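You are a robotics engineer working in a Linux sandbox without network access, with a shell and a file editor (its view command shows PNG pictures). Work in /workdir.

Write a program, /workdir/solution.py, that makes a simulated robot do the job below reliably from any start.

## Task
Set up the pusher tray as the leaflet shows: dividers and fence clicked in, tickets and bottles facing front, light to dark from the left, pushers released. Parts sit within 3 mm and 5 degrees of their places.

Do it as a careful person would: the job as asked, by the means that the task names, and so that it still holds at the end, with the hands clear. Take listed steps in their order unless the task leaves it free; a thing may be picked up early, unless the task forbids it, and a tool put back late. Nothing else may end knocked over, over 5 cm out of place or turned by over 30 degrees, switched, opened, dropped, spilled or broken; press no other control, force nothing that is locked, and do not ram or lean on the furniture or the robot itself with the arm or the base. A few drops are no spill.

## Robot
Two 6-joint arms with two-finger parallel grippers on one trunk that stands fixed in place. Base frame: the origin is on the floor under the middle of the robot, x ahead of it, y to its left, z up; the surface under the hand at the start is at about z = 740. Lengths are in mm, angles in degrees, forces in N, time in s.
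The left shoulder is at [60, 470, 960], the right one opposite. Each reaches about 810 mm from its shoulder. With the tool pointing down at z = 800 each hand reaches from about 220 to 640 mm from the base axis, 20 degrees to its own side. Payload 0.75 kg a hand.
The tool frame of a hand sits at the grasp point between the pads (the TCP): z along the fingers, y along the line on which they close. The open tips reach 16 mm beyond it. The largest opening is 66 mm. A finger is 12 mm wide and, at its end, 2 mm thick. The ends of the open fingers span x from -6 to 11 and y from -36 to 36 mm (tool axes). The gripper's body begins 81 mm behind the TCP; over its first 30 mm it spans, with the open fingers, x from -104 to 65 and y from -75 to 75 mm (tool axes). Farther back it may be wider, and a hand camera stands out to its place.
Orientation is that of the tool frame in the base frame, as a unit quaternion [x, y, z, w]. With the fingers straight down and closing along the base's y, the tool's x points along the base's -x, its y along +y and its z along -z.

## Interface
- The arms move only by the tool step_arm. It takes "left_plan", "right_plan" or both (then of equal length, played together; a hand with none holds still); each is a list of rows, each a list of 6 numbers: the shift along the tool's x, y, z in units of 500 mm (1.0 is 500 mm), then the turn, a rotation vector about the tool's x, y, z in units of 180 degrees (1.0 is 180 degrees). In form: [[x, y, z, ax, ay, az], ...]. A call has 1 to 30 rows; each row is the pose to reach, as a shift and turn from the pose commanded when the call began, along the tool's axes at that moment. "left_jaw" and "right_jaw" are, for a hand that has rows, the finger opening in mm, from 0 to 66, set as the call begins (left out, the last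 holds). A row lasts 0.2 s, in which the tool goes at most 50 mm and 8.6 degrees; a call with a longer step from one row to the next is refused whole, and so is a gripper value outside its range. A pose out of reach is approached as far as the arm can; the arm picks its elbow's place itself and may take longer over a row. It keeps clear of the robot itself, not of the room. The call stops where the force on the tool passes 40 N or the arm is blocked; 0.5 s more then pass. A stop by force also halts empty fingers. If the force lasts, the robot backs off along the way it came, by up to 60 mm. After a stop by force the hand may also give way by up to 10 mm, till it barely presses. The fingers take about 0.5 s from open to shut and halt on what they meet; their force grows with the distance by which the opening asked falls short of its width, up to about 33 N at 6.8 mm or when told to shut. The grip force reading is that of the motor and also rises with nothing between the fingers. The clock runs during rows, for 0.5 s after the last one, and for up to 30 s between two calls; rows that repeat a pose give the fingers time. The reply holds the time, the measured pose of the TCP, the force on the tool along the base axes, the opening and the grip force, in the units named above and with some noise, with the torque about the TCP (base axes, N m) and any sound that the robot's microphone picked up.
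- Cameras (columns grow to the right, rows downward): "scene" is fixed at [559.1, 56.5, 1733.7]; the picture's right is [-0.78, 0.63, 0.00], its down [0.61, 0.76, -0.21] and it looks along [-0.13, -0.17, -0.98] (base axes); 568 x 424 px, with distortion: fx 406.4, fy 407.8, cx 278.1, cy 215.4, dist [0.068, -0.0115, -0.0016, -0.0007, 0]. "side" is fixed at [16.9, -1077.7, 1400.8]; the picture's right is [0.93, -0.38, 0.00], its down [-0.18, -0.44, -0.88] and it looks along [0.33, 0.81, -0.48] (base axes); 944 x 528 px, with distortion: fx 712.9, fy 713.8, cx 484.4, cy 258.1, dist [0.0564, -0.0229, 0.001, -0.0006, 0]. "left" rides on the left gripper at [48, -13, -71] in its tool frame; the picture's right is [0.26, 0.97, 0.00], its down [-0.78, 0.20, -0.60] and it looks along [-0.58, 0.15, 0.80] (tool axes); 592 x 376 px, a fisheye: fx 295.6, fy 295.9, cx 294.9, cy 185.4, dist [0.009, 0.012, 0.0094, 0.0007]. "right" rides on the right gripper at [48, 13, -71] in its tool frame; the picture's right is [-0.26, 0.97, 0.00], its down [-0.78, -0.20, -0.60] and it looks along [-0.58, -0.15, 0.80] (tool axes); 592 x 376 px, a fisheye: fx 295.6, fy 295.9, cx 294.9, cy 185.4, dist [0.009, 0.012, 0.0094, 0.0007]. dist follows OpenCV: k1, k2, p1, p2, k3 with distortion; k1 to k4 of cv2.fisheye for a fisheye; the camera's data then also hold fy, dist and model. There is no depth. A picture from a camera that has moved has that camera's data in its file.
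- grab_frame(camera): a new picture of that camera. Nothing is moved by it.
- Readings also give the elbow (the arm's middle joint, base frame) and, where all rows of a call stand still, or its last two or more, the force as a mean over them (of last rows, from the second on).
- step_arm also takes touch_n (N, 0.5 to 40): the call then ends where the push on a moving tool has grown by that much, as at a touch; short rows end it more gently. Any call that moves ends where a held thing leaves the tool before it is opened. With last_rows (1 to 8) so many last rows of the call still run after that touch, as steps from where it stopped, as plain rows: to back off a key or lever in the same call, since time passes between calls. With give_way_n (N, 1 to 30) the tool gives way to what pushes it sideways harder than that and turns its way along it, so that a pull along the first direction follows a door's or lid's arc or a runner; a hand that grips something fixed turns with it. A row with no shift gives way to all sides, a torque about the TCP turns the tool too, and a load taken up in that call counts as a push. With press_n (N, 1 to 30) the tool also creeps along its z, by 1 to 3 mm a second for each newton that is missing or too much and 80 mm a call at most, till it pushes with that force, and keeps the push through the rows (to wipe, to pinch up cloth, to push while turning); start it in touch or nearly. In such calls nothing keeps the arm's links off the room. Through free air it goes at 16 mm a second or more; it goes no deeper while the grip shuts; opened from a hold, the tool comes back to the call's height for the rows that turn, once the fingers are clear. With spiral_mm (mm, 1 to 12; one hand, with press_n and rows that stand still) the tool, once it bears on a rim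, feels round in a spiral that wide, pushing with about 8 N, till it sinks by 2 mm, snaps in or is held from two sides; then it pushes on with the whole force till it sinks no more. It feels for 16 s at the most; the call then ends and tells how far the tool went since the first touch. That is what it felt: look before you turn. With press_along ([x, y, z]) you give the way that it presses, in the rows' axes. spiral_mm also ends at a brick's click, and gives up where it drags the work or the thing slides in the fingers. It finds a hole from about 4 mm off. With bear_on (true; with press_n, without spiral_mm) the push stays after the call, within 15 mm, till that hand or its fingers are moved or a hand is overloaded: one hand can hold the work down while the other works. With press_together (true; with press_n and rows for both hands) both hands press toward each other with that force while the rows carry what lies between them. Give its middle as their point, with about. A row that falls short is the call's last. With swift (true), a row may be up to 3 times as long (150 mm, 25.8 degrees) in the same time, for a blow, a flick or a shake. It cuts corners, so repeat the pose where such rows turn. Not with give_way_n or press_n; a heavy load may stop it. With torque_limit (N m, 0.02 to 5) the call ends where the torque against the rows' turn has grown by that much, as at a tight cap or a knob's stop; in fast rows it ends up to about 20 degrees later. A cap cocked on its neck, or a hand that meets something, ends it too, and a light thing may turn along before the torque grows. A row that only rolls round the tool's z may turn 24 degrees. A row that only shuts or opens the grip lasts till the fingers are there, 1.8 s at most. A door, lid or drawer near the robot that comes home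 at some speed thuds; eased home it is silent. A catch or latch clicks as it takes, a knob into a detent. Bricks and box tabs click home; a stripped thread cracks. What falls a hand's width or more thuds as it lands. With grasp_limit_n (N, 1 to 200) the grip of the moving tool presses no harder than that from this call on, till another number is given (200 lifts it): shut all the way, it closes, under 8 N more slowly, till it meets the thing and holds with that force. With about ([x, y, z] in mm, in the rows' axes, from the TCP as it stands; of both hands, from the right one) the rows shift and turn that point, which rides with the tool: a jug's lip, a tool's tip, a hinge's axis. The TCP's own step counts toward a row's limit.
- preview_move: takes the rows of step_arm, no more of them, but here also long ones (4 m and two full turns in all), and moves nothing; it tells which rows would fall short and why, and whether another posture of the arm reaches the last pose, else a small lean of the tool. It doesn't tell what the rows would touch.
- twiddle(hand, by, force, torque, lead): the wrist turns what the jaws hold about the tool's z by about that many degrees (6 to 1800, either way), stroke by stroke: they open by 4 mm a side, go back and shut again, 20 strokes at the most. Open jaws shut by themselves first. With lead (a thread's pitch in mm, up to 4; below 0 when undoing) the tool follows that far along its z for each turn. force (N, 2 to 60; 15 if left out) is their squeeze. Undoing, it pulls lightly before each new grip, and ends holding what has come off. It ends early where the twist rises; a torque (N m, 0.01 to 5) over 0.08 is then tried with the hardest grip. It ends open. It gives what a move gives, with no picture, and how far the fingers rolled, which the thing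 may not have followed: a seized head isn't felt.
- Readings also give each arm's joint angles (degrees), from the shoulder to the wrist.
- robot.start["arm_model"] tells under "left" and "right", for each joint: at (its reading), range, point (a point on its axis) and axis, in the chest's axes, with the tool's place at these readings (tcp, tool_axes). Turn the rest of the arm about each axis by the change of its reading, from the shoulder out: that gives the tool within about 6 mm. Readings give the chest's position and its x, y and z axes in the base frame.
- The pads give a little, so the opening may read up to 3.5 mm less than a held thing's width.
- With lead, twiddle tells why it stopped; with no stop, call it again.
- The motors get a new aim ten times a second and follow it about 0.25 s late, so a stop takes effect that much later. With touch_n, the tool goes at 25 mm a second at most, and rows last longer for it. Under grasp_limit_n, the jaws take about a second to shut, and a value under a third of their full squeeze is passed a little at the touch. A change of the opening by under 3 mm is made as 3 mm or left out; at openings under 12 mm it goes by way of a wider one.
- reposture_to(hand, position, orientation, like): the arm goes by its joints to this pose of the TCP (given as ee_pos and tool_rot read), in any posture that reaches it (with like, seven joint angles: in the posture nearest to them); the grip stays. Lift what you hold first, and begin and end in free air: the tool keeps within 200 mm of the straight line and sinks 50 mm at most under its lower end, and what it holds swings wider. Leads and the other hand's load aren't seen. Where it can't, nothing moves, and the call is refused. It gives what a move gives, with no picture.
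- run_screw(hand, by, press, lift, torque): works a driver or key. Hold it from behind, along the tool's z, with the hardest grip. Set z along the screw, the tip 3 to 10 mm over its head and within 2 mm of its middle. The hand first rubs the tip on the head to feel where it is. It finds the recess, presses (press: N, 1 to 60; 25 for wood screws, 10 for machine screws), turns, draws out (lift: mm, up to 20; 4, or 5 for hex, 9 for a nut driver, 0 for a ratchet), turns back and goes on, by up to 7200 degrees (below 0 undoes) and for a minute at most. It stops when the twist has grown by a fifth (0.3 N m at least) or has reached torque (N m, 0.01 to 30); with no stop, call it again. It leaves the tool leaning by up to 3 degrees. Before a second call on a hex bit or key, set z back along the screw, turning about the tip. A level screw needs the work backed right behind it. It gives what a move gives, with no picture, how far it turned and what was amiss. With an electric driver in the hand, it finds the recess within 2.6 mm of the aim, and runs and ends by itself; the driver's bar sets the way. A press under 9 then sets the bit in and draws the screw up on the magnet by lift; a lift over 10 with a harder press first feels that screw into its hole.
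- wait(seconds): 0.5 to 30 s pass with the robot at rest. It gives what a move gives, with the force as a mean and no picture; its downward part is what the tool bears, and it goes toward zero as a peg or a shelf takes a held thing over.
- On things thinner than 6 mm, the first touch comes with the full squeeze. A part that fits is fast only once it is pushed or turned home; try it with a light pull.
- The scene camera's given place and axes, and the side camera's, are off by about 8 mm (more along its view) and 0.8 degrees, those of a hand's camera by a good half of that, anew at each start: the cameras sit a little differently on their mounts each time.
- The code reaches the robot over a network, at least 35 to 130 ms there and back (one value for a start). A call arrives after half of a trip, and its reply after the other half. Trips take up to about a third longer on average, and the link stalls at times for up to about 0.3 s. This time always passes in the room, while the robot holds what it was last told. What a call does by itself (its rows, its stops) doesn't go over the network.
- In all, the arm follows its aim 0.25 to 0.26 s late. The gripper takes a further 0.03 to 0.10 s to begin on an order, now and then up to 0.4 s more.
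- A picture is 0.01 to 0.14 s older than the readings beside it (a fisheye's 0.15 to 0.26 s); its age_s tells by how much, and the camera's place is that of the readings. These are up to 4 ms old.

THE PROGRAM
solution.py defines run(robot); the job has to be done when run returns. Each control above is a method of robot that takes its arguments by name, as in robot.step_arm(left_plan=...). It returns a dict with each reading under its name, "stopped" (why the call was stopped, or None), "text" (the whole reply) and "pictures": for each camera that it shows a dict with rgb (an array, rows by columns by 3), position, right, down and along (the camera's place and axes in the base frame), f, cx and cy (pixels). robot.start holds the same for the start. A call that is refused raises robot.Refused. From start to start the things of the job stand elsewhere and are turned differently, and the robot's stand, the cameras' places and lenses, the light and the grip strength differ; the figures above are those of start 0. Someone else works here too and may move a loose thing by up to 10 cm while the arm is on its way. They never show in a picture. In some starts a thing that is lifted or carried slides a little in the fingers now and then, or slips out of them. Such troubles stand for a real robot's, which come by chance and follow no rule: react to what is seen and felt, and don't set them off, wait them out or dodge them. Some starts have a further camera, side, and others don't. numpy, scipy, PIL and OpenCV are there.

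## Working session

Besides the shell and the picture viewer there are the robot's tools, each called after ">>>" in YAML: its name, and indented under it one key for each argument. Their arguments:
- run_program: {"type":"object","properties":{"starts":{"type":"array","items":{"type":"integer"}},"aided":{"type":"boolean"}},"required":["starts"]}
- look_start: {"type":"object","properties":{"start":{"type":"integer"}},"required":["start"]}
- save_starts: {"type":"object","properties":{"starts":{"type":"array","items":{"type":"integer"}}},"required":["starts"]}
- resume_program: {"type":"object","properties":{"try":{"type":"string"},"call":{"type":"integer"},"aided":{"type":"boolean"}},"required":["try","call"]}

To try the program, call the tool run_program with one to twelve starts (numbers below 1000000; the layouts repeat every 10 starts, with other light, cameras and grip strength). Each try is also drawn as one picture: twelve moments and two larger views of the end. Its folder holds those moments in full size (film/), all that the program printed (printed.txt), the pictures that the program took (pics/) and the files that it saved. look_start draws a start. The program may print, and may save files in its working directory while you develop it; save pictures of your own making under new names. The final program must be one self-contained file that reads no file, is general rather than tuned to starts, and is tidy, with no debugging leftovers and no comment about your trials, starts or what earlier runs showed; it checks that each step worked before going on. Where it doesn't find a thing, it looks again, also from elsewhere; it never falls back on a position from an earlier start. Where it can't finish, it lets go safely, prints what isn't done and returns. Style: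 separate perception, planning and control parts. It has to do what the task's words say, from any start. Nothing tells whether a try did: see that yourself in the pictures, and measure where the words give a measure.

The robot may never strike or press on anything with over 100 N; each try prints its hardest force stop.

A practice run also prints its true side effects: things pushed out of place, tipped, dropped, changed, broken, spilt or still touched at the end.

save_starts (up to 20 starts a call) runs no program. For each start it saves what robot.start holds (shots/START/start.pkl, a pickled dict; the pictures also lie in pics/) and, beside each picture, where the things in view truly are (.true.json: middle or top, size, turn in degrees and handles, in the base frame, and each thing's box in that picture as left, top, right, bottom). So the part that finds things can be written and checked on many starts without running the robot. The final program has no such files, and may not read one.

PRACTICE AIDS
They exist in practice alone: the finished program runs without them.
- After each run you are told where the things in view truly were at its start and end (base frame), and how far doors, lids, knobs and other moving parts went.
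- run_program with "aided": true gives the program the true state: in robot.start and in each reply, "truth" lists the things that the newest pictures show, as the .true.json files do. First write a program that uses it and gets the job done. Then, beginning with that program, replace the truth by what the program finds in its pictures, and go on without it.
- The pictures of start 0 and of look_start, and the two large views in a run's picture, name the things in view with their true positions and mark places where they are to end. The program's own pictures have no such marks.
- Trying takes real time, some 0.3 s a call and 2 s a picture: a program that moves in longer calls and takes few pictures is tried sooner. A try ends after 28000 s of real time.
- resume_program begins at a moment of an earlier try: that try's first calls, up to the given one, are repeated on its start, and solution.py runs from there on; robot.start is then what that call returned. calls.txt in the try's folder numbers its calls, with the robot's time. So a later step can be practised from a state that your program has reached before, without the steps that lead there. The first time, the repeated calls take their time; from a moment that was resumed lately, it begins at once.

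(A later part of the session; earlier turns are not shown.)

```bash
cd /workdir && cat src/f_scene.py src/g_plan.py
```

```text
# ======================================================================================
# Perception: what is known of the table
# ======================================================================================

SHADES = ("ivory", "tan", "cocoa")
COUNTS = {FENCE: 1, BOTTLE: 9, DIVIDER: 4, RACK: 1}
# For a search: the height of a kind over the table, the step between its yaws, and the least support.
SEARCHES = {FENCE: (0.0, 3, 0.3), BOTTLE: (0.0, 12, 0.26), DIVIDER: (0.0, 3, 0.22), RACK: (5.0, 3, 0.24),
            TICKET: (5.0, 10, 0.26)}
COLOUR_SPOTS = {BOTTLE: [(x, y, BOTTLE_SHOULDER) for x in (-6, 0, 6) for y in (-17, 17)],
                TICKET: [(x, y, z) for x in (-12, -4, 4, 12) for y, z in ((0, 41), (-1.7, 35), (1.7, 35))]}
TABLE_SOLID = (shift(z=TABLE), np.array([-2000.0, -2000.0, -100.0]), np.array([2000.0, 2000.0, 0.0]))


class Thing:
    """A part to be put in. `slot` is set once it is in its place."""

    def __init__(self, shape, place):
        self.shape, self.pose = shape, place
        self.shade = self.slot = None

    def __str__(self):
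        return self.shape.name if self.shade is None else self.shade + " " + self.shape.name


class Scene:
    """The tray and the parts, as last seen."""

    def __init__(self, tray):
        self.tray, self.things = tray, []
        self.parked, self.tray_shape = list(LANES), TRAY

    def solids(self, without=None):
        """All boxes that a hand or its load must not meet, but for those of a thing or of a lane's pusher."""
        tray = tray_shape([lane for lane in self.parked if lane != without]) if without in LANES else self.tray_shape
        return [TABLE_SOLID] + tray.solids(self.tray) + [
            box for thing in self.things if thing is not without for box in thing.shape.solids(thing.pose)]

    def screens(self, without=None):
        """All boxes that can hide something."""
        return self.tray_shape.screens(self.tray)[:-1] + [
            box for thing in self.things if thing is not without for box in thing.shape.screens(thing.pose)]

    def loose(self, shape=None):
        return [thing for thing in self.things if thing.slot is None and shape in (None, thing.shape)]

    def measure(self, views, thing, spread, reach=8, guess=None):
        guess = thing.pose if guess is None else guess
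        return locate(views, thing.shape, guess, spread, self.screens(thing), reach)

    def measure_tray(self, views, guess, without=None):
        boxes = [box for thing in self.things if thing is not without for box in thing.shape.screens(thing.pose)]
        return locate(views, self.tray_shape, guess, (2, 2, 1.5, 0.4, 0.4, 0.5), boxes)

    def search(self, views, shape, centre, half, most, without=None):
        """Poses at which things of a kind stand that are not known yet, with their support."""
        height, step, least = SEARCHES[shape]
        taken = [(TRAY, self.tray)] + [(thing.shape, thing.pose) for thing in self.things if thing is not without]
        places = likely_places(views, shape, shift(*centre, TABLE + height), half, np.arange(-180, 0, step),
                               most, taken=taken)
        return [(upright(locate(views, shape, place, (5, 5, 1, 0.5, 0.5, 4), reach=5).pose, TABLE + height), support)
                for place, support in places if support > least]

    def take_stock(self, sweeps):
        """Find all parts in sets of pictures, each with the middle and half size of what it shows; tells what lacks."""
        self.things, lacking = [], []
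        for shape, count in COUNTS.items():
            found = [each for views, centre, half in sweeps for each in self.search(views, shape, centre, half, count)]
            kept = []
            for place, _ in sorted(found, key=lambda each: -each[1]):
                if len(kept) < count and all(norm((place - other)[:2, 3]) > 20 for other in kept):
                    kept.append(place)
            lacking += [shape.name] * (count - len(kept))
            if shape is RACK:
                shape, kept = TICKET, [place @ shift(x) for place in kept for x in RACK_PLACES]
            self.things += [Thing(shape, place @ spin(z=180 * (shape is BOTTLE and place[0, 0] < 0))) for place in kept]
        views = [view for each, _, _ in sweeps for view in each]
        for thing in self.things:
            spread = (3, 3, 1, 0.5, 0.5, 8 if thing.shape is BOTTLE else 1.5)
            thing.pose = upright(self.measure(views, thing, spread, 5).pose, thing.pose[2, 3])
        return lacking

    def colour(self, views, thing):
        """The red of a thing's plain colour, and its blue as a share of that."""
        spots, values = carry(thing.pose, COLOUR_SPOTS[thing.shape]), []
        for view in views:
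            fit = self.measure([view], thing, (2, 2, 1, 0.3, 0.3, 1), 3)
            if fit.share > 0.3:
                pixels = view.pixels(COLOUR_SPOTS[thing.shape], fit.pose)
                hidden = hidden_by(self.screens(thing) + thing.shape.screens(thing.pose), view.pose[:3, 3], spots)
                values += list(sample(view.smooth, pixels)[view.shows(pixels) & ~hidden])
        if not values:
            return None
        red, _, blue = np.array(values).T
        return np.median(red), np.median(blue / (red + 1))

    def sort_shades(self, views):
        """Name the shades: the palest third is ivory, and the brighter half of the rest is tan."""
        for shape in COLOUR_SPOTS:
            colours = {thing: self.colour(views, thing) for thing in self.loose(shape)}
            if None in colours.values():
                return False
            third = len(colours) // 3
            ranked = sorted(colours, key=lambda thing: -colours[thing][0] * colours[thing][1] ** 2)
            ranked[third:] = sorted(ranked[third:], key=lambda thing: -colours[thing][0])
            for rank, thing in enumerate(ranked):
                thing.shade = SHADES[rank // third]
        return True


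def upright(place, height):
    return flat_pose(place[0, 3], place[1, 3], height, yaw_of(place))


# ======================================================================================
# Planning: places in the tray, grasps and routes
# ======================================================================================

class Slot:
    """A place in the tray's frame. A part is lowered into it from the height `rim`, `behind` mm behind it."""

    def __init__(self, name, shape, place, shade=None, rim=TRAY_TOP, behind=0.0):
        self.name, self.shape, self.place, self.shade, self.rim, self.behind = name, shape, place, shade, rim, behind

    def hover(self, over=8.0):
        """Shift from the place to where the part hangs before it is lowered."""
        return shift(self.behind, 0, self.rim + over - self.place[2, 3])


GROOVE_FLOOR, TICKET_FLOOR = 12.0, 6.0
ROWS = (-61.0, -33.0, -5.0)
DIVIDER_SLOTS = [Slot("divider %d" % (i + 1), DIVIDER, shift(17, y, GROOVE_FLOOR))
                 for i, y in enumerate((78, 26, -26, -78))]
FENCE_SLOT = Slot("fence", FENCE, flat_pose(-77.3, 0, GROOVE_FLOOR, -90))
TICKET_SLOTS = [Slot(shade + " ticket", TICKET, flat_pose(-99.3, lane, TICKET_FLOOR, -90), shade)
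                for shade, lane in zip(SHADES, LANES)]
BOTTLE_SLOTS = [Slot("%s bottle %d" % (shade, i + 1), BOTTLE, shift(row, lane, TRAY_TOP), shade, 50.0, 14.0)
                for i, row in enumerate(ROWS) for shade, lane in zip(SHADES, LANES)]
# In the leaflet's order. The dividers go in from the right, so that the left grooves can serve for a change of hands.
SLOTS = DIVIDER_SLOTS[::-1] + [FENCE_SLOT] + TICKET_SLOTS[::-1] + BOTTLE_SLOTS
STOPOVERS = DIVIDER_SLOTS + TICKET_SLOTS + [Slot("lane", BOTTLE, shift(42, lane, TRAY_TOP), rim=50.0) for lane in LANES]

# Height of the grasp point on each kind, and the opening of the fingers that leaves it free.
GRASP_HEIGHT = {DIVIDER: 36.0, FENCE: 45.0, TICKET: 45.0, BOTTLE: 93.0}
JAW = {DIVIDER: 16.0, FENCE: 16.0, TICKET: 10.0, BOTTLE: 34.0}
WIDE = 66.0
BODY_POINTS = np.concatenate([hull_points(box_corners(*box), 14.0) for box in (
    ((-36, -75, -111), (36, 75, -81)), ((36, -26, -92), (66, 26, -65)), ((-125, -45, -150), (-30, 45, -105)))])
FINGER_POINTS = np.concatenate([hull_points(hull, 5.0) for hull in FINGER_HULLS])


def gripper_points(opening):
    """Points on the fingers, the gripper's body, its camera and its bracket, in the tool's frame."""
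    return np.concatenate([BODY_POINTS] + [finger_points(FINGER_POINTS, opening, side) for side in (1, -1)])


def clearance(points, solids, enough=30.0):
    """The least distance of points from boxes, or less than zero if they are inside one."""
    least, floor = enough, points[:, 2].min()
    for frame, low, high in solids:
        if floor - (frame[2, 3] + np.maximum(frame[2, :3] * low, frame[2, :3] * high).sum()) < least:
            local = (points - frame[:3, 3]) @ frame[:3, :3]
            beyond = np.maximum(low - local, local - high)
            distance = np.linalg.norm(np.maximum(beyond, 0), axis=1) + np.minimum(beyond.max(axis=1), 0)
            least = min(least, distance.min())
    return least


def leg_clearance(first, last, points, solids):
    count = 2 + int(norm((last - first)[:3, 3]) / 12 + norm(turn_vector(inverse(first) @ last)) / 6)
    return clearance(np.concatenate([carry(between(first, last, part), points)
                                     for part in np.linspace(0, 1, count)]), solids)


def heading_of(tool):
    """The way that the camera looks out from under the gripper."""
    return np.degrees(np.arctan2(-tool[0, 1], tool[1, 1]))


def pitch_of(tool):
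    return np.degrees(np.arctan2(-tool[2, 0], -tool[2, 2]))


def grasp_choices(shape):
    """Poses of the tool in a thing's frame, each with a cost."""
    height = GRASP_HEIGHT[shape]
    for pitch in range(0, 50, 5):
        cost = (pitch / 30) ** 2
        if shape is BOTTLE:
            for heading in range(-180, 180, 10):
                yield cost + (heading / 25) ** 2, pointing(0, 0, height, heading, pitch)
        else:
            for heading in (0, 180):
                for along in (0,) if shape is TICKET else (0, -10, -20, -30, 10, 20):
                    yield cost + (along / 12) ** 2, spin(z=heading) @ pointing(along, 0, height, 0, pitch)


def strain(hand, tool):
    """A cost that grows as the arm nears its full stretch or the hand turns back on it; None beyond that."""
    toward = tool[:3, 3] - hand.links.shoulder
    twist = abs(wrap(heading_of(tool) - np.degrees(np.arctan2(toward[1], toward[0]))))
    stretch = hand.links.stretch(shift(z=35) @ tool)
    if twist > 140 or stretch > LONGEST_STRETCH + 10:
        return None
    return (max(stretch - 540, 0) / 25) ** 2 + (twist / 110) ** 4


def crowding(room):
    """A cost for the room that is left round the gripper."""
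    return (max(8 - room, 0) / 5) ** 2 + 20 * (room < 1)


class Transfer:
    """A hand takes a thing by a grasp to a slot; `place` is its pose there, in the tray's frame."""

    def __init__(self, cost, hand, thing, grasp, slot, place):
        self.cost, self.hand, self.thing, self.grasp, self.slot, self.place = cost, hand, thing, grasp, slot, place


def direct_transfer(hands, scene, thing, start, slot):
    """The best way for one hand to take a thing from a pose to a slot, or None."""
    places = [slot.place] + [slot.place @ spin(z=180)] * (thing.shape in (DIVIDER, FENCE))
    options = []
    for hand, place, (cost, grasp) in itertools.product(hands, places, grasp_choices(thing.shape)):
        strains = [strain(hand, end @ grasp) for end in (start, scene.tray @ place)]
        if None not in strains:
            options.append(Transfer(cost + sum(strains), hand, thing, grasp, slot, place))
    solids, points, best = scene.solids(thing), gripper_points(JAW[thing.shape]), None
    for option in sorted(options, key=lambda each: each.cost):
        if best and option.cost > best.cost:
            break
        ends = [start @ option.grasp, scene.tray @ option.place @ option.grasp]
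        if option.hand.reaches(*ends, shift(z=35) @ ends[0], scene.tray @ slot.hover() @ option.place @ option.grasp):
            option.cost += sum(crowding(clearance(carry(end, points), solids)) for end in ends)
            best = option if best is None or option.cost < best.cost else best
    return best


def plan_transfer(hands, scene, thing, slot):
    """The next move that brings a thing to a slot: there at once, or to where it can be grasped anew."""
    best = direct_transfer(hands, scene, thing, thing.pose, slot)
    taken = [slot] + [other.slot for other in scene.things]
    for stop in STOPOVERS if best is None or best.cost > 10 else ():
        if stop.shape is thing.shape and stop not in taken and norm((scene.tray @ stop.place - thing.pose)[:2, 3]) > 9:
            first = direct_transfer(hands, scene, thing, thing.pose, stop)
            second = first and direct_transfer(hands, scene, thing, scene.tray @ stop.place, slot)
            if second:
                first.cost += second.cost + 6
                best = first if best is None or first.cost < best.cost else best
    return best


def choose_transfer(hands, scene, slot):
    """The best transfer of any loose thing that suits a slot; near things go first."""
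    goal = scene.tray @ slot.place
    options = [plan_transfer(hands, scene, thing, slot) for thing in scene.loose(slot.shape)
               if thing.shade == slot.shade]
    return min(filter(None, options), default=None,
               key=lambda option: option.cost + norm((option.thing.pose - goal)[:2, 3]) / 25)


def pusher_grasp(x, lane, pitch, lean):
    """Pose of the tool in the tray's frame that holds a pusher by its side edges, with its face at x."""
    return shift(x + PUSHER_THICK / 2, lane, TRAY_TOP + PUSHER_TOP - 6) @ spin(x=lean) @ \
        pointing(0, 0, 0, 0, pitch) @ shift(-2.7, 0, -10)


def pusher_jaw(lean):
    """The opening of the fingers that leaves a pusher free."""
    return 2 * PUSHER_HALF + 7 + 0.2 * abs(lean)


def plan_release(hands, scene, lane):
    """Hand, lean, first pitch, and last place and pitch, to lead a pusher as near to its bottles as can be."""
    solids, options = scene.solids(without=lane), []
    for hand, size in itertools.product(hands, range(0, 30, 5)):
        lean = -hand.sign * size

        def room(x, pitch, spare):
            tool = scene.tray @ pusher_grasp(x, lane, pitch, lean)
            if not hand.reaches(tool, shift(z=20) @ tool):
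                return -np.inf
            return clearance(carry(tool, gripper_points(pusher_jaw(lean) + spare)), solids)

        first = next((pitch for pitch in range(-5, 45, 5) if room(PUSHER_PARKED, pitch, 0) > -np.inf), None)
        if first is not None:
            x, last = next(((x, pitch) for x in range(16, 62, 3) for pitch in range(first, -15, -5)
                            if room(x, pitch, 0) > 2.5), (62, first))
            cost = x / 8 + (size / 14) ** 2 + ((first - last) / 15) ** 2 + crowding(room(PUSHER_PARKED, first, 4))
            options.append((cost, hand, lean, first, x, last))
    if not options:
        raise Trouble("no hand reaches a pusher")
    return min(options, key=lambda option: option[0])[1:]


def within_reach(hand, goal):
    """The goal itself, or the nearest pose on the way to the shoulder that the hand reaches."""
    inward = unit((hand.links.shoulder - goal[:3, 3]) * (1, 1, 0))
    for step in range(0, 300, 4):
        near = shift(*(step * inward)) @ goal
        if hand.reaches(near, margin=2.0):
            return near
    raise Trouble("the %s hand cannot get near %s" % (hand.side, np.round(goal[:3, 3])))


def at_height(tool, height):
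    return shift(z=height - tool[2, 3]) @ tool


def standoff(hand, tool, points, solids, up=75.0):
    """A clear pose behind and over the given one, from which the camera shows what lies under that."""
    back = turn((0, 0, heading_of(tool))) @ (-35 - 2 * pitch_of(tool), 0, 0)
    for rise in np.arange(up, 260, 12):
        post = within_reach(hand, shift(*back[:2], rise) @ tool)
        if clearance(carry(post, points), solids) > 16:
            break
    return post


def plan_route(hand, start, end, points, solids):
    """Poses that lead up, across at the lowest clear height, and down to the end."""
    if leg_clearance(start, end, points, solids) > 14:
        return [end]
    lowest = min(start[2, 3], end[2, 3])
    for height in np.arange(lowest, lowest + 300, 10):
        corners = [within_reach(hand, at_height(tool, height)) if height > tool[2, 3] + 1 else tool
                   for tool in (start, end)]
        if leg_clearance(*corners, points, solids) > 13:
            return [corner for corner in corners if corner is not start and corner is not end] + [end]
    raise Trouble("the %s hand has no clear way" % hand.side)


def squared(grasp, shape):
    """The grasp after the shutting fingers have drawn the thing into their middle."""
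    closing = grasp[:3, 1]
    wanted = unit(closing * ((1, 1, 0) if shape is BOTTLE else (0, 1, 0)))
    rotation = turn(np.degrees(np.cross(closing, wanted))) @ grasp[:3, :3]
    return pose(grasp[:3, 3] - wanted * (wanted @ grasp[:3, 3]), rotation)


def parking(hand):
    return pointing(330, hand.sign * 400, 1060)


def survey_poses(hand, again):
    """Poses from which a hand's camera shows its half of the table."""
    y = 190 if hand.side == "left" else -300
    poses = [pointing(200, y, 950), pointing(290, y, 1020, 0, -10), pointing(390, y, 1040, 0, -10),
             pointing(490, y, 1020), pointing(360, y + hand.sign * 130, 1000, -90 * hand.sign)]
    if again:
        poses = [shift(25, -hand.sign * 60, 10) @ each @ spin(z=20) for each in poses]
    return [within_reach(hand, each) for each in poses]


def calibration_poses(hand, tray, count=9):
    """Poses that show the tray from postures as unlike as can be, in a handy order."""
    target = carry(tray, (0, 0, TRAY_TOP))
    toward = target - hand.links.shoulder
    ahead = np.degrees(np.arctan2(toward[1], toward[0]))
    tools, postures = [], []
    for bearing, slant, distance, roll in itertools.product(range(-40, 41, 20), (8, 25, 42), (230, 290),
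                                                            range(-70, 71, 35)):
        sight = pointing(*target, ahead + bearing, slant) @ spin(z=roll)
        tool = sight @ shift(z=-distance) @ spin(y=20) @ pose(-hand.mount[:3, 3])
        if tool[2, 3] > TABLE + 145 and tool[0, 3] < 520 and tool[2, 2] < -0.8 and tool[0, 2] > -0.25:
            angles = hand.posture(tool, 15.0)
            if angles is not None and angles[4] > 30:
                tools.append(tool)
                postures.append(angles * (2, 1, 1, 1, 1, 0.6))
    apart = np.linalg.norm(np.array(postures)[:, None] - np.array(postures), axis=2)
    chosen = [int(apart.sum(axis=1).argmin())]
    while len(chosen) < min(count, len(tools)):
        chosen.append(int(apart[:, chosen].min(axis=1).argmax()))
    order = [chosen.pop(0)]
    while chosen:
        order.append(chosen.pop(int(apart[order[-1], chosen].argmin())))
    return [tools[i] for i in order]
```

```bash
cd /workdir && cat src/h_hand.py src/i_job.py
```

```text
# ======================================================================================
# Control: moving one hand
# ======================================================================================

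JOINT_STIFFNESS = np.array([1.8, 3.8, 3.8, 1.0, 1.0, 0.47])      # N m per degree
# Degrees by which each joint gives under the weights at the elbow, the wrist and the tool, at 500 mm from its axis.
JOINT_SAG = np.array([[0, 0, 0], [0.8, 0.9, 0.05], [0, 0.79, 0.22], [0, 0, 1.44], [0, 0, 0.9], [0, 0, 0]])
LONGEST_STRETCH = 584.0                                           # from the shoulder to the wrist
ROW_UNITS = np.array([500.0] * 3 + [180.0] * 3)


class Trouble(Exception):
    """A step did not work out."""


class Hand:
    """One arm with its gripper and camera. Poses are true ones, as far as the calibration knows.

    The joints are soft and have friction: each trails its command by a lag, which lies at one end
    of a band while the joint moves. The commands given here lead the wanted angles by that lag.
    """

    def __init__(self, robot, side):
        self.robot, self.side = robot, side
        self.sign = 1 if side == "left" else -1
        self.read_links = Linkage(robot.start["arm_model"][side], pose(robot.start["chest position"]))
        self.links = self.read_links
        self.mount = MOUNTS[side]
        self.take(robot.start)
        self.commanded = self.angles.copy()
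        self.bias = np.zeros(6)
        self.heard = ""

    def take(self, reply):
        """Take over the readings of a reply."""
        angles = np.array(reply[self.side + "_joint angles"], float)[self.read_links.moving]
        tool, rates = self.read_links.rates(angles)
        miss = np.array(reply[self.side + "_ee_pos"]) - tool[:3, 3]
        self.angles = angles + rates[:3].T @ np.linalg.solve(rates[:3] @ rates[:3].T + 25 * np.eye(3), miss)
        self.opening = reply[self.side + "_gripper_width"]
        self.squeeze = reply[self.side + "_finger_force"]
        self.force = np.array(reply.get(self.side + "_mean force", reply[self.side + "_wrist_force"]))

    @property
    def tool(self):
        return self.links.forward(self.angles)

    def lead(self, angles, senses):
        """The command that brings the joints to these angles, as they turn in the given senses."""
        tool, points, axes = self.read_links.chain(angles)
        weights = np.array([points[2], points[4], tool[:3, 3]])
        moments = np.einsum("jwk,jk->jw", np.cross(weights - points[:, None], DOWN), axes) / 500
        play = np.array([0.27, 0.11 + 0.69 * abs(moments[1, 1]), 0.41, 0.05, 0.09, 0.25])
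        return angles + self.bias - (JOINT_SAG * moments).sum(axis=1) + senses * play

    def posture(self, goal, margin=0.0):
        """Joint angles for a pose of the tool, with the elbow up and the wrist bent down; None if there are none."""
        if self.links.stretch(goal) > LONGEST_STRETCH + 25:
            return None
        toward = goal[:3, 3] - self.links.wrist_back * goal[:3, 2] - self.links.shoulder
        seed = np.array([-self.sign * np.degrees(np.arctan2(toward[1], toward[0])), 25, 70, 0, 70, 0])
        seed[5] = turn_vector(inverse(self.links.forward(seed)) @ goal)[2] * self.roll_sense()
        angles = self.links.solve(goal, seed)
        if angles is None:
            return None
        angles = wrap(angles)
        return angles if self.allowed(angles, margin) else None

    def roll_sense(self):
        return np.sign(self.read_links.axes[5] @ self.read_links.home_tool[:3, 2])

    def allowed(self, angles, margin=0.0):
        low, high = self.read_links.limits.T
        return bool((angles > low + 3).all() and (angles < high - 3).all()
                    and abs(angles[3]) < 100 and angles[4] > 12
                    and self.read_links.stretch(self.read_links.forward(angles)) < LONGEST_STRETCH - margin)

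    def reaches(self, *goals, margin=0.0):
        return all(self.posture(goal, margin) is not None for goal in goals)

    def course(self, goals, pace):
        """Joint angles, one set for a row, that lead the tool along straight lines through the goals."""
        course, start = [], self.angles
        for goal in goals:
            end = self.posture(goal, -4.0)
            if end is None:
                raise Trouble("the %s hand cannot reach %s" % (self.side, np.round(goal[:3, 3])))
            first = self.links.forward(start)
            count = int(max(1, np.ceil(norm(goal[:3, 3] - first[:3, 3]) / pace),
                            np.ceil(np.abs(end - start).max() / min(7.0, 1.0 + pace / 4))))
            for part in np.arange(1, count + 1) / count:
                midway = start + part * (end - start)
                straight = self.links.forward(midway)
                straight[:3, 3] = first[:3, 3] + part * (goal[:3, 3] - first[:3, 3])
                angles = self.links.solve(straight, midway)
                course.append(angles if angles is not None and self.allowed(angles, -6.0) else midway)
            start = end
        return course

    def send(self, commands, jaw=None, hold=1, **options):
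        """Play joint commands as rows; tells why the arm was stopped, if it was."""
        aims, last = [], self.commanded
        for command in commands:
            step = as_six(inverse(self.read_links.forward(last)) @ self.read_links.forward(command))
            count = int(max(1, np.ceil(norm(step[:3]) / 46), np.ceil(norm(step[3:]) / 8.0)))
            aims += [last + (command - last) * part / count for part in range(1, count + 1)]
            last = command
        aims += [last] * hold
        self.heard = ""
        while aims:
            back = inverse(self.read_links.forward(self.commanded))
            steps = [as_six(back @ self.read_links.forward(aim)) for aim in aims[:30]]
            count = next((i for i, step in enumerate(steps) if i and norm(step[3:]) > 150), len(steps))
            options[self.side + "_plan"] = [(step / ROW_UNITS).tolist() for step in steps[:count]]
            if jaw is not None:
                options[self.side + "_jaw"] = float(jaw)
            reply = self.robot.step_arm(**options)
            self.take(reply)
            self.heard += " ".join(str(value) for key, value in reply.items() if "sound" in key or "heard" in key)
            self.commanded, aims = aims[count - 1], aims[count:]
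            if reply["stopped"]:
                if "measured one" in reply["text"]:
                    self.commanded = self.angles.copy()
                return reply["stopped"]
        return None

    def follow(self, course, jaw=None, hold=2, free=True, **options):
        """Lead the joints through a course of angles. `free` says that nothing else holds the tool back."""
        steps = np.diff([self.angles] + course, axis=0)
        travel = np.abs(steps).sum(axis=0)
        senses = np.sign(steps) * (travel > 0.06)
        stopped = self.send([self.lead(angles, sense) for angles, sense in zip(course, senses)], jaw, hold, **options)
        if free and not stopped:
            self.bias += 0.06 * np.abs(senses[-1]) * (self.commanded - self.lead(self.angles, senses[-1]))
        return stopped

    def move(self, *goals, pace=35.0, jaw=None, within=None, **options):
        """Go through the goals; with `within`, correct the last pose till it is that near (mm)."""
        stopped = self.follow(self.course(goals, pace), jaw, **options)
        for _ in range(4 if within else 0):
            if stopped or self.miss(goals[-1]) < within:
                break
            stopped = self.follow(self.course(goals[-1:], 10.0), **options)
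        if stopped:
            raise Trouble("the %s arm was stopped: %s" % (self.side, stopped))

    def miss(self, goal):
        """How far the tool is off a pose, in mm; height counts less, and a degree as a mm."""
        tool = self.tool
        return norm(np.r_[(tool - goal)[:3, 3] * (1, 1, 0.4), turn_vector(inverse(goal) @ tool)])

    def lean(self, force, goal=None, rows=3, **options):
        """Press with a force (base axes, N) on what the tool touches, from where it is or from a goal."""
        angles = self.angles if goal is None else self.links.solve(goal, self.angles)
        torque = np.degrees(self.links.rates(angles)[1][:3].T @ force) / 1000
        command = self.lead(angles, np.tanh(torque / 0.2)) + torque / JOINT_STIFFNESS
        first = self.commanded
        return self.send([first + (command - first) * part / rows for part in range(1, rows + 1)], **options)

    def grip(self, opening, rows=3, **options):
        self.send([], opening, rows, **options)

    def settle_in(self, goal):
        """Go to a pose by the robot's own means, after which its commanded pose is known exactly."""
        angles = self.posture(goal)
        aim = self.read_links.forward(angles)
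        like = np.zeros(7)
        like[self.read_links.moving] = angles
        self.take(self.robot.reposture_to(hand=self.side, position=aim[:3, 3].tolist(), like=like.tolist(),
                                          orientation=Rotation.from_matrix(aim[:3, :3]).as_quat().tolist()))
        self.commanded = angles

    def look(self, masked=True):
        view = View(self.robot.grab_frame(camera=self.side)["pictures"][self.side])
        view.pose = self.tool @ self.mount
        if masked:
            view.blocked = finger_mask(view, self.mount, self.opening)
        return view


# ======================================================================================
# Control: the job
# ======================================================================================

PAD = shift(2.7, 0, 8)      # the middle of the pads, in the tool's frame
# Where a part is aimed at each try, along and across itself.
TRIES = ((0, 0), (0, 0), (3.5, 0), (-3.5, 0), (0, 3), (0, -3), (7, 0), (-7, 0))


class Job:
    """Carries out the leaflet's steps, checking each one."""

    def __init__(self, robot):
        self.robot = robot
        self.hands = [Hand(robot, side) for side in ("left", "right")]
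        self.scene = None
        self.working = None

    # ---------------------------------------------------------------- getting ready

    def calibrate_cameras(self):
        for hand in self.hands:
            hand.settle_in(pointing(450, hand.sign * 330, 1130, 0, 60))
            shots = []
            for opening in (WIDE, 30.0):
                hand.grip(opening)
                shots.append((hand.look(masked=False), hand.opening))
            hand.mount, share = calibrate_mount(hand.side, shots)
            hand.move(parking(hand), jaw=WIDE)

    def find_tray(self):
        view = View(self.robot.grab_frame(camera="scene")["pictures"]["scene"])
        guess, support = likely_places([view], TRAY, shift(400, -50, TABLE), (200, 200), np.arange(-40, 41, 4), 1,
                                       5.0, 1.2)[0]
        return upright(locate([view], TRAY, guess, (10, 10, 10, 1, 1, 4), reach=3).pose, TABLE)

    def calibrate(self, rough):
        """Learn the errors of both arms, and the tray's place, from pictures of the tray."""
        sightings, tray = [], rough
        for used, hand in enumerate(self.hands, 1):
            seen = 0
            for tool in calibration_poses(hand, tray):
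                hand.move(tool)
                view, guess = hand.look(), tray
                if seen < 2:
                    guess = likely_places([view], TRAY, tray, (60, 60), np.arange(-12, 13, 3), 1, 4.0, 4.0)[0][0]
                fit = locate([view], TRAY, guess, (15, 15, 15, 4, 4, 4), reach=20)
                if fit.share > 0.75:
                    seen += 1
                    sightings.append((hand, hand.angles, inverse(hand.tool) @ fit.pose))
                    links, tray, _ = calibrate_arms(self.hands[:used], sightings, rough)
                    for each in links:
                        each.links = links[each]
            hand.move(parking(hand))
            if seen < 4:
                raise Trouble("the %s camera does not find the tray" % hand.side)
        self.scene = Scene(tray)

    def survey(self):
        """Find all parts and tell their shades."""
        views = {hand: [] for hand in self.hands}
        for again in (False, True):
            for hand in self.hands:
                for tool in survey_poses(hand, again):
                    hand.move(tool)
                    views[hand].append(hand.look())
                hand.move(parking(hand))
            missing = self.scene.take_stock([(views[hand], (440, 190 if hand.side == "left" else -270), (230, 220))
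                                             for hand in self.hands])
            if not missing and self.scene.sort_shades(sum(views.values(), [])):
                return
        raise Trouble("not all parts were made out: " + (", ".join(missing) or "their shades"))

    # ---------------------------------------------------------------- moving about

    def use(self, hand):
        """Make way for a hand."""
        if self.working not in (None, hand):
            self.travel(self.working, parking(self.working))
        self.working = hand

    def extent(self, hand, load=None, grasp=None, opening=None):
        """Points on the gripper and on what it holds."""
        points = gripper_points(max(hand.opening, opening or 0))
        return points if load is None else np.concatenate([points, carry(inverse(grasp), load.shape.skin)])

    def travel(self, hand, end, load=None, grasp=None, jaw=None, within=None):
        route = plan_route(hand, hand.tool, end, self.extent(hand, load, grasp, jaw), self.scene.solids(load))
        for goal in route:
            hand.move(goal, pace=35.0 if load is None else 22.0, within=within if goal is end else None,
                      jaw=jaw if goal is end else None)

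    def step_back(self, hand, tool):
        """Look with open fingers at what lies under a pose of the tool."""
        self.travel(hand, standoff(hand, tool, gripper_points(WIDE), self.scene.solids()), jaw=WIDE)
        return hand.look()

    # ---------------------------------------------------------------- picking and placing

    def pick(self, transfer):
        """Take hold of a thing and lift it; gives the tool's pose in its frame."""
        hand, thing, grasp = transfer.hand, transfer.thing, transfer.grasp
        views = [self.step_back(hand, thing.pose @ grasp)]
        fit = self.scene.measure(views, thing, (4, 4, 1.5, 0.5, 0.5, 8 if thing.shape is BOTTLE else 3), 12)
        if fit.share < 0.5:
            raise Trouble("the %s is not where it was" % thing)
        hand.grip(JAW[thing.shape] + 18, 1)
        hand.move(shift(z=34) @ fit.pose @ grasp, pace=15.0)
        views.append(hand.look())
        fit = self.scene.measure(views, thing, (2, 2, 1.5, 0.5, 0.5, 1.5), 5, fit.pose)
        if fit.share < 0.5:
            raise Trouble("the %s is not where it was" % thing)
        thing.pose = fit.pose
        hand.move(shift(z=22) @ fit.pose @ grasp, pace=6.0, jaw=max(JAW[thing.shape], 16.0))
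        hand.move(fit.pose @ grasp, pace=6.0, within=2.0)
        grasp = squared(inverse(fit.pose) @ hand.tool, thing.shape)
        hand.grip(0.0, 5)
        if hand.opening < 0.8:
            raise Trouble("the fingers missed the %s" % thing)
        hand.move(shift(z=25) @ hand.tool, pace=7.0)
        return grasp

    def measure_grasp(self, hand, view, thing, grasp):
        """The tool's pose in the frame of the thing that it holds, as the picture shows it."""
        spread = (2, 0.4, 2, 0.4, 1.5, 2.0 if thing.shape is BOTTLE else 0.4)
        fit = locate([view], thing.shape, hand.tool @ inverse(grasp), spread, about=hand.tool @ PAD)
        return inverse(fit.pose) @ hand.tool if fit.share > 0.6 and thing.shape in (BOTTLE, TICKET) else grasp

    def sight_tray(self, views, tray, load=None):
        """The tray's pose as a hand finds it from where it is."""
        for chosen in (views, views[-1:]):
            fit = self.scene.measure_tray(chosen, tray, load)
            if fit.share > 0.6:
                return fit.pose
        print("tray not seen", fit.share)
        return tray

    def sight(self, hand, thing, grasp, views, tray):
        """Look at the load and at the tray; gives the grasp and the tray's pose."""
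        view = hand.look()
        grasp = self.measure_grasp(hand, view, thing, grasp)
        thing.pose = hand.tool @ inverse(grasp)
        view.hide(thing.shape.screens(thing.pose))
        views.append(view)
        return grasp, self.sight_tray(views[-2:], tray, thing)

    def put(self, transfer, grasp, for_good):
        """Carry the held thing to its slot, lower it in and let go."""
        hand, thing, slot, place = transfer.hand, transfer.thing, transfer.slot, transfer.place
        tray, views = self.scene.tray, []
        post = standoff(hand, tray @ slot.hover() @ place @ grasp, self.extent(hand, thing, grasp),
                        self.scene.solids(thing), 30.0)
        self.travel(hand, post if thing.shape is not BOTTLE else tray @ slot.hover(30) @ place @ grasp, thing, grasp)
        grasp, tray = self.sight(hand, thing, grasp, views, tray)
        if thing.shape is not BOTTLE:
            self.travel(hand, tray @ slot.hover(20) @ place @ grasp, thing, grasp)
        for along, across in TRIES:
            aside = shift(along, across) if thing.shape is not BOTTLE else shift(0, along)
            hand.move(tray @ slot.hover(11) @ place @ aside @ grasp, pace=5.0)
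            grasp, tray = self.sight(hand, thing, grasp, views, tray)
            if self.lower(hand, thing, slot, tray, place @ aside @ grasp, for_good):
                break
            print("retry", slot.name)
            hand.move(at_height(hand.tool, (tray @ slot.hover(16) @ place @ grasp)[2, 3]), pace=5.0)
        else:
            raise Trouble("the %s does not go in" % thing)
        hand.lean(np.zeros(3))
        hand.grip(JAW[thing.shape])
        thing.pose = self.scene.tray @ place
        hand.move(shift(z=34) @ hand.tool, pace=7.0)
        view = self.step_back(hand, tray @ place @ grasp)
        tray = self.sight_tray([view], tray)
        fit = self.scene.measure([view], thing, (3, 2, 2, 2, 2, 2), guess=tray @ place)
        thing.pose = self.scene.tray @ inverse(tray) @ fit.pose

    def lower(self, hand, thing, slot, tray, tool, for_good):
        """Lower the held thing till the tool has the given pose in the tray; tells whether it went in."""
        def too_high(goal):
            return hand.tool[2, 3] - goal[2, 3]

        hand.move(tray @ slot.hover(4) @ tool, pace=3.0)
        goal = tray @ tool
        if thing.shape in (DIVIDER, FENCE):
            hand.move(shift(z=1.0) @ goal, pace=2.5, free=False)
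            hand.lean(np.array([0, 0, -3.0]), hold=2)
            return self.click_in(hand) if for_good and too_high(goal) < 4.5 else too_high(goal) < 2.0
        inside = tray @ slot.hover(-8) @ tool
        hand.move(inside, pace=2.5, free=False)
        if too_high(inside) > 3.8:
            return False
        if slot.behind:
            hand.move(tray @ shift(slot.behind, 0, 5) @ tool, pace=6.0)
            hand.move(tray @ shift(0, 0, 4) @ tool, pace=4.0, free=False)
        hand.move(shift(z=0.5) @ goal, pace=2.0, free=False)
        hand.lean(np.array([0, 0, -1.5]), hold=2)
        return too_high(goal) < 4.0

    def click_in(self, hand):
        for force in (8.0, 14.0, 20.0, 25.0):
            if "snap" in hand.heard:
                break
            hand.lean(np.array([0, 0, -force]), hold=2)
        return "snap" in hand.heard

    def release(self, lane):
        """Draw a pusher off its catch, lead it up to the bottles and let it go."""
        hand, lean, first, x, last = plan_release(self.hands, self.scene, lane)
        self.use(hand)
        grasp = pusher_grasp(PUSHER_PARKED, lane, first, lean)
        tray = self.sight_tray([self.step_back(hand, self.scene.tray @ grasp)], self.scene.tray)
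        hand.grip(pusher_jaw(lean) + 4, 1)
        self.travel(hand, within_reach(hand, shift(z=62) @ tray @ grasp))
        hand.move(shift(z=20) @ tray @ grasp, pace=10.0)
        hand.move(tray @ grasp, pace=5.0)
        hand.grip(0.0, 6, grasp_limit_n=15.0)
        if not 24 < hand.opening < 40:
            raise Trouble("the fingers missed a pusher")
        held = shift(*(hand.tool - tray @ grasp)[:3, 3])
        hand.move(*(held @ tray @ pusher_grasp(*values, lean) for values in
                    np.linspace((PUSHER_PARKED, lane, first), (x, lane, last), 4)[1:]), pace=5.0, free=False)
        hand.grip(pusher_jaw(lean), grasp_limit_n=200.0)
        self.scene.parked.remove(lane)
        self.scene.tray_shape = tray_shape(self.scene.parked)
        hand.move(tray @ shift(8, 0, 20) @ inverse(tray) @ hand.tool, pace=5.0)
        hand.move(within_reach(hand, shift(z=45) @ hand.tool), pace=10.0)
        hand.look()

    def fill(self, slot):
        """Bring a part that suits a slot into it."""
        transfer = choose_transfer(self.hands, self.scene, slot)
        while True:
            if transfer is None:
                raise Trouble("no hand can bring a part to the place of the " + slot.name)
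            self.use(transfer.hand)
            self.put(transfer, self.pick(transfer), transfer.slot is slot)
            if transfer.slot is slot:
                transfer.thing.slot = slot
                return
            transfer = plan_transfer(self.hands, self.scene, transfer.thing, slot)

    def carry_out(self):
        if self.scene is None:
            self.calibrate_cameras()
            self.calibrate(self.find_tray())
        if not self.scene.things:
            self.survey()
        for slot in SLOTS:
            if all(thing.slot is not slot for thing in self.scene.things):
                self.fill(slot)
        for lane in list(self.scene.parked):
            self.release(lane)
        self.use(None)


def run(robot):
    Job(robot).carry_out()
```

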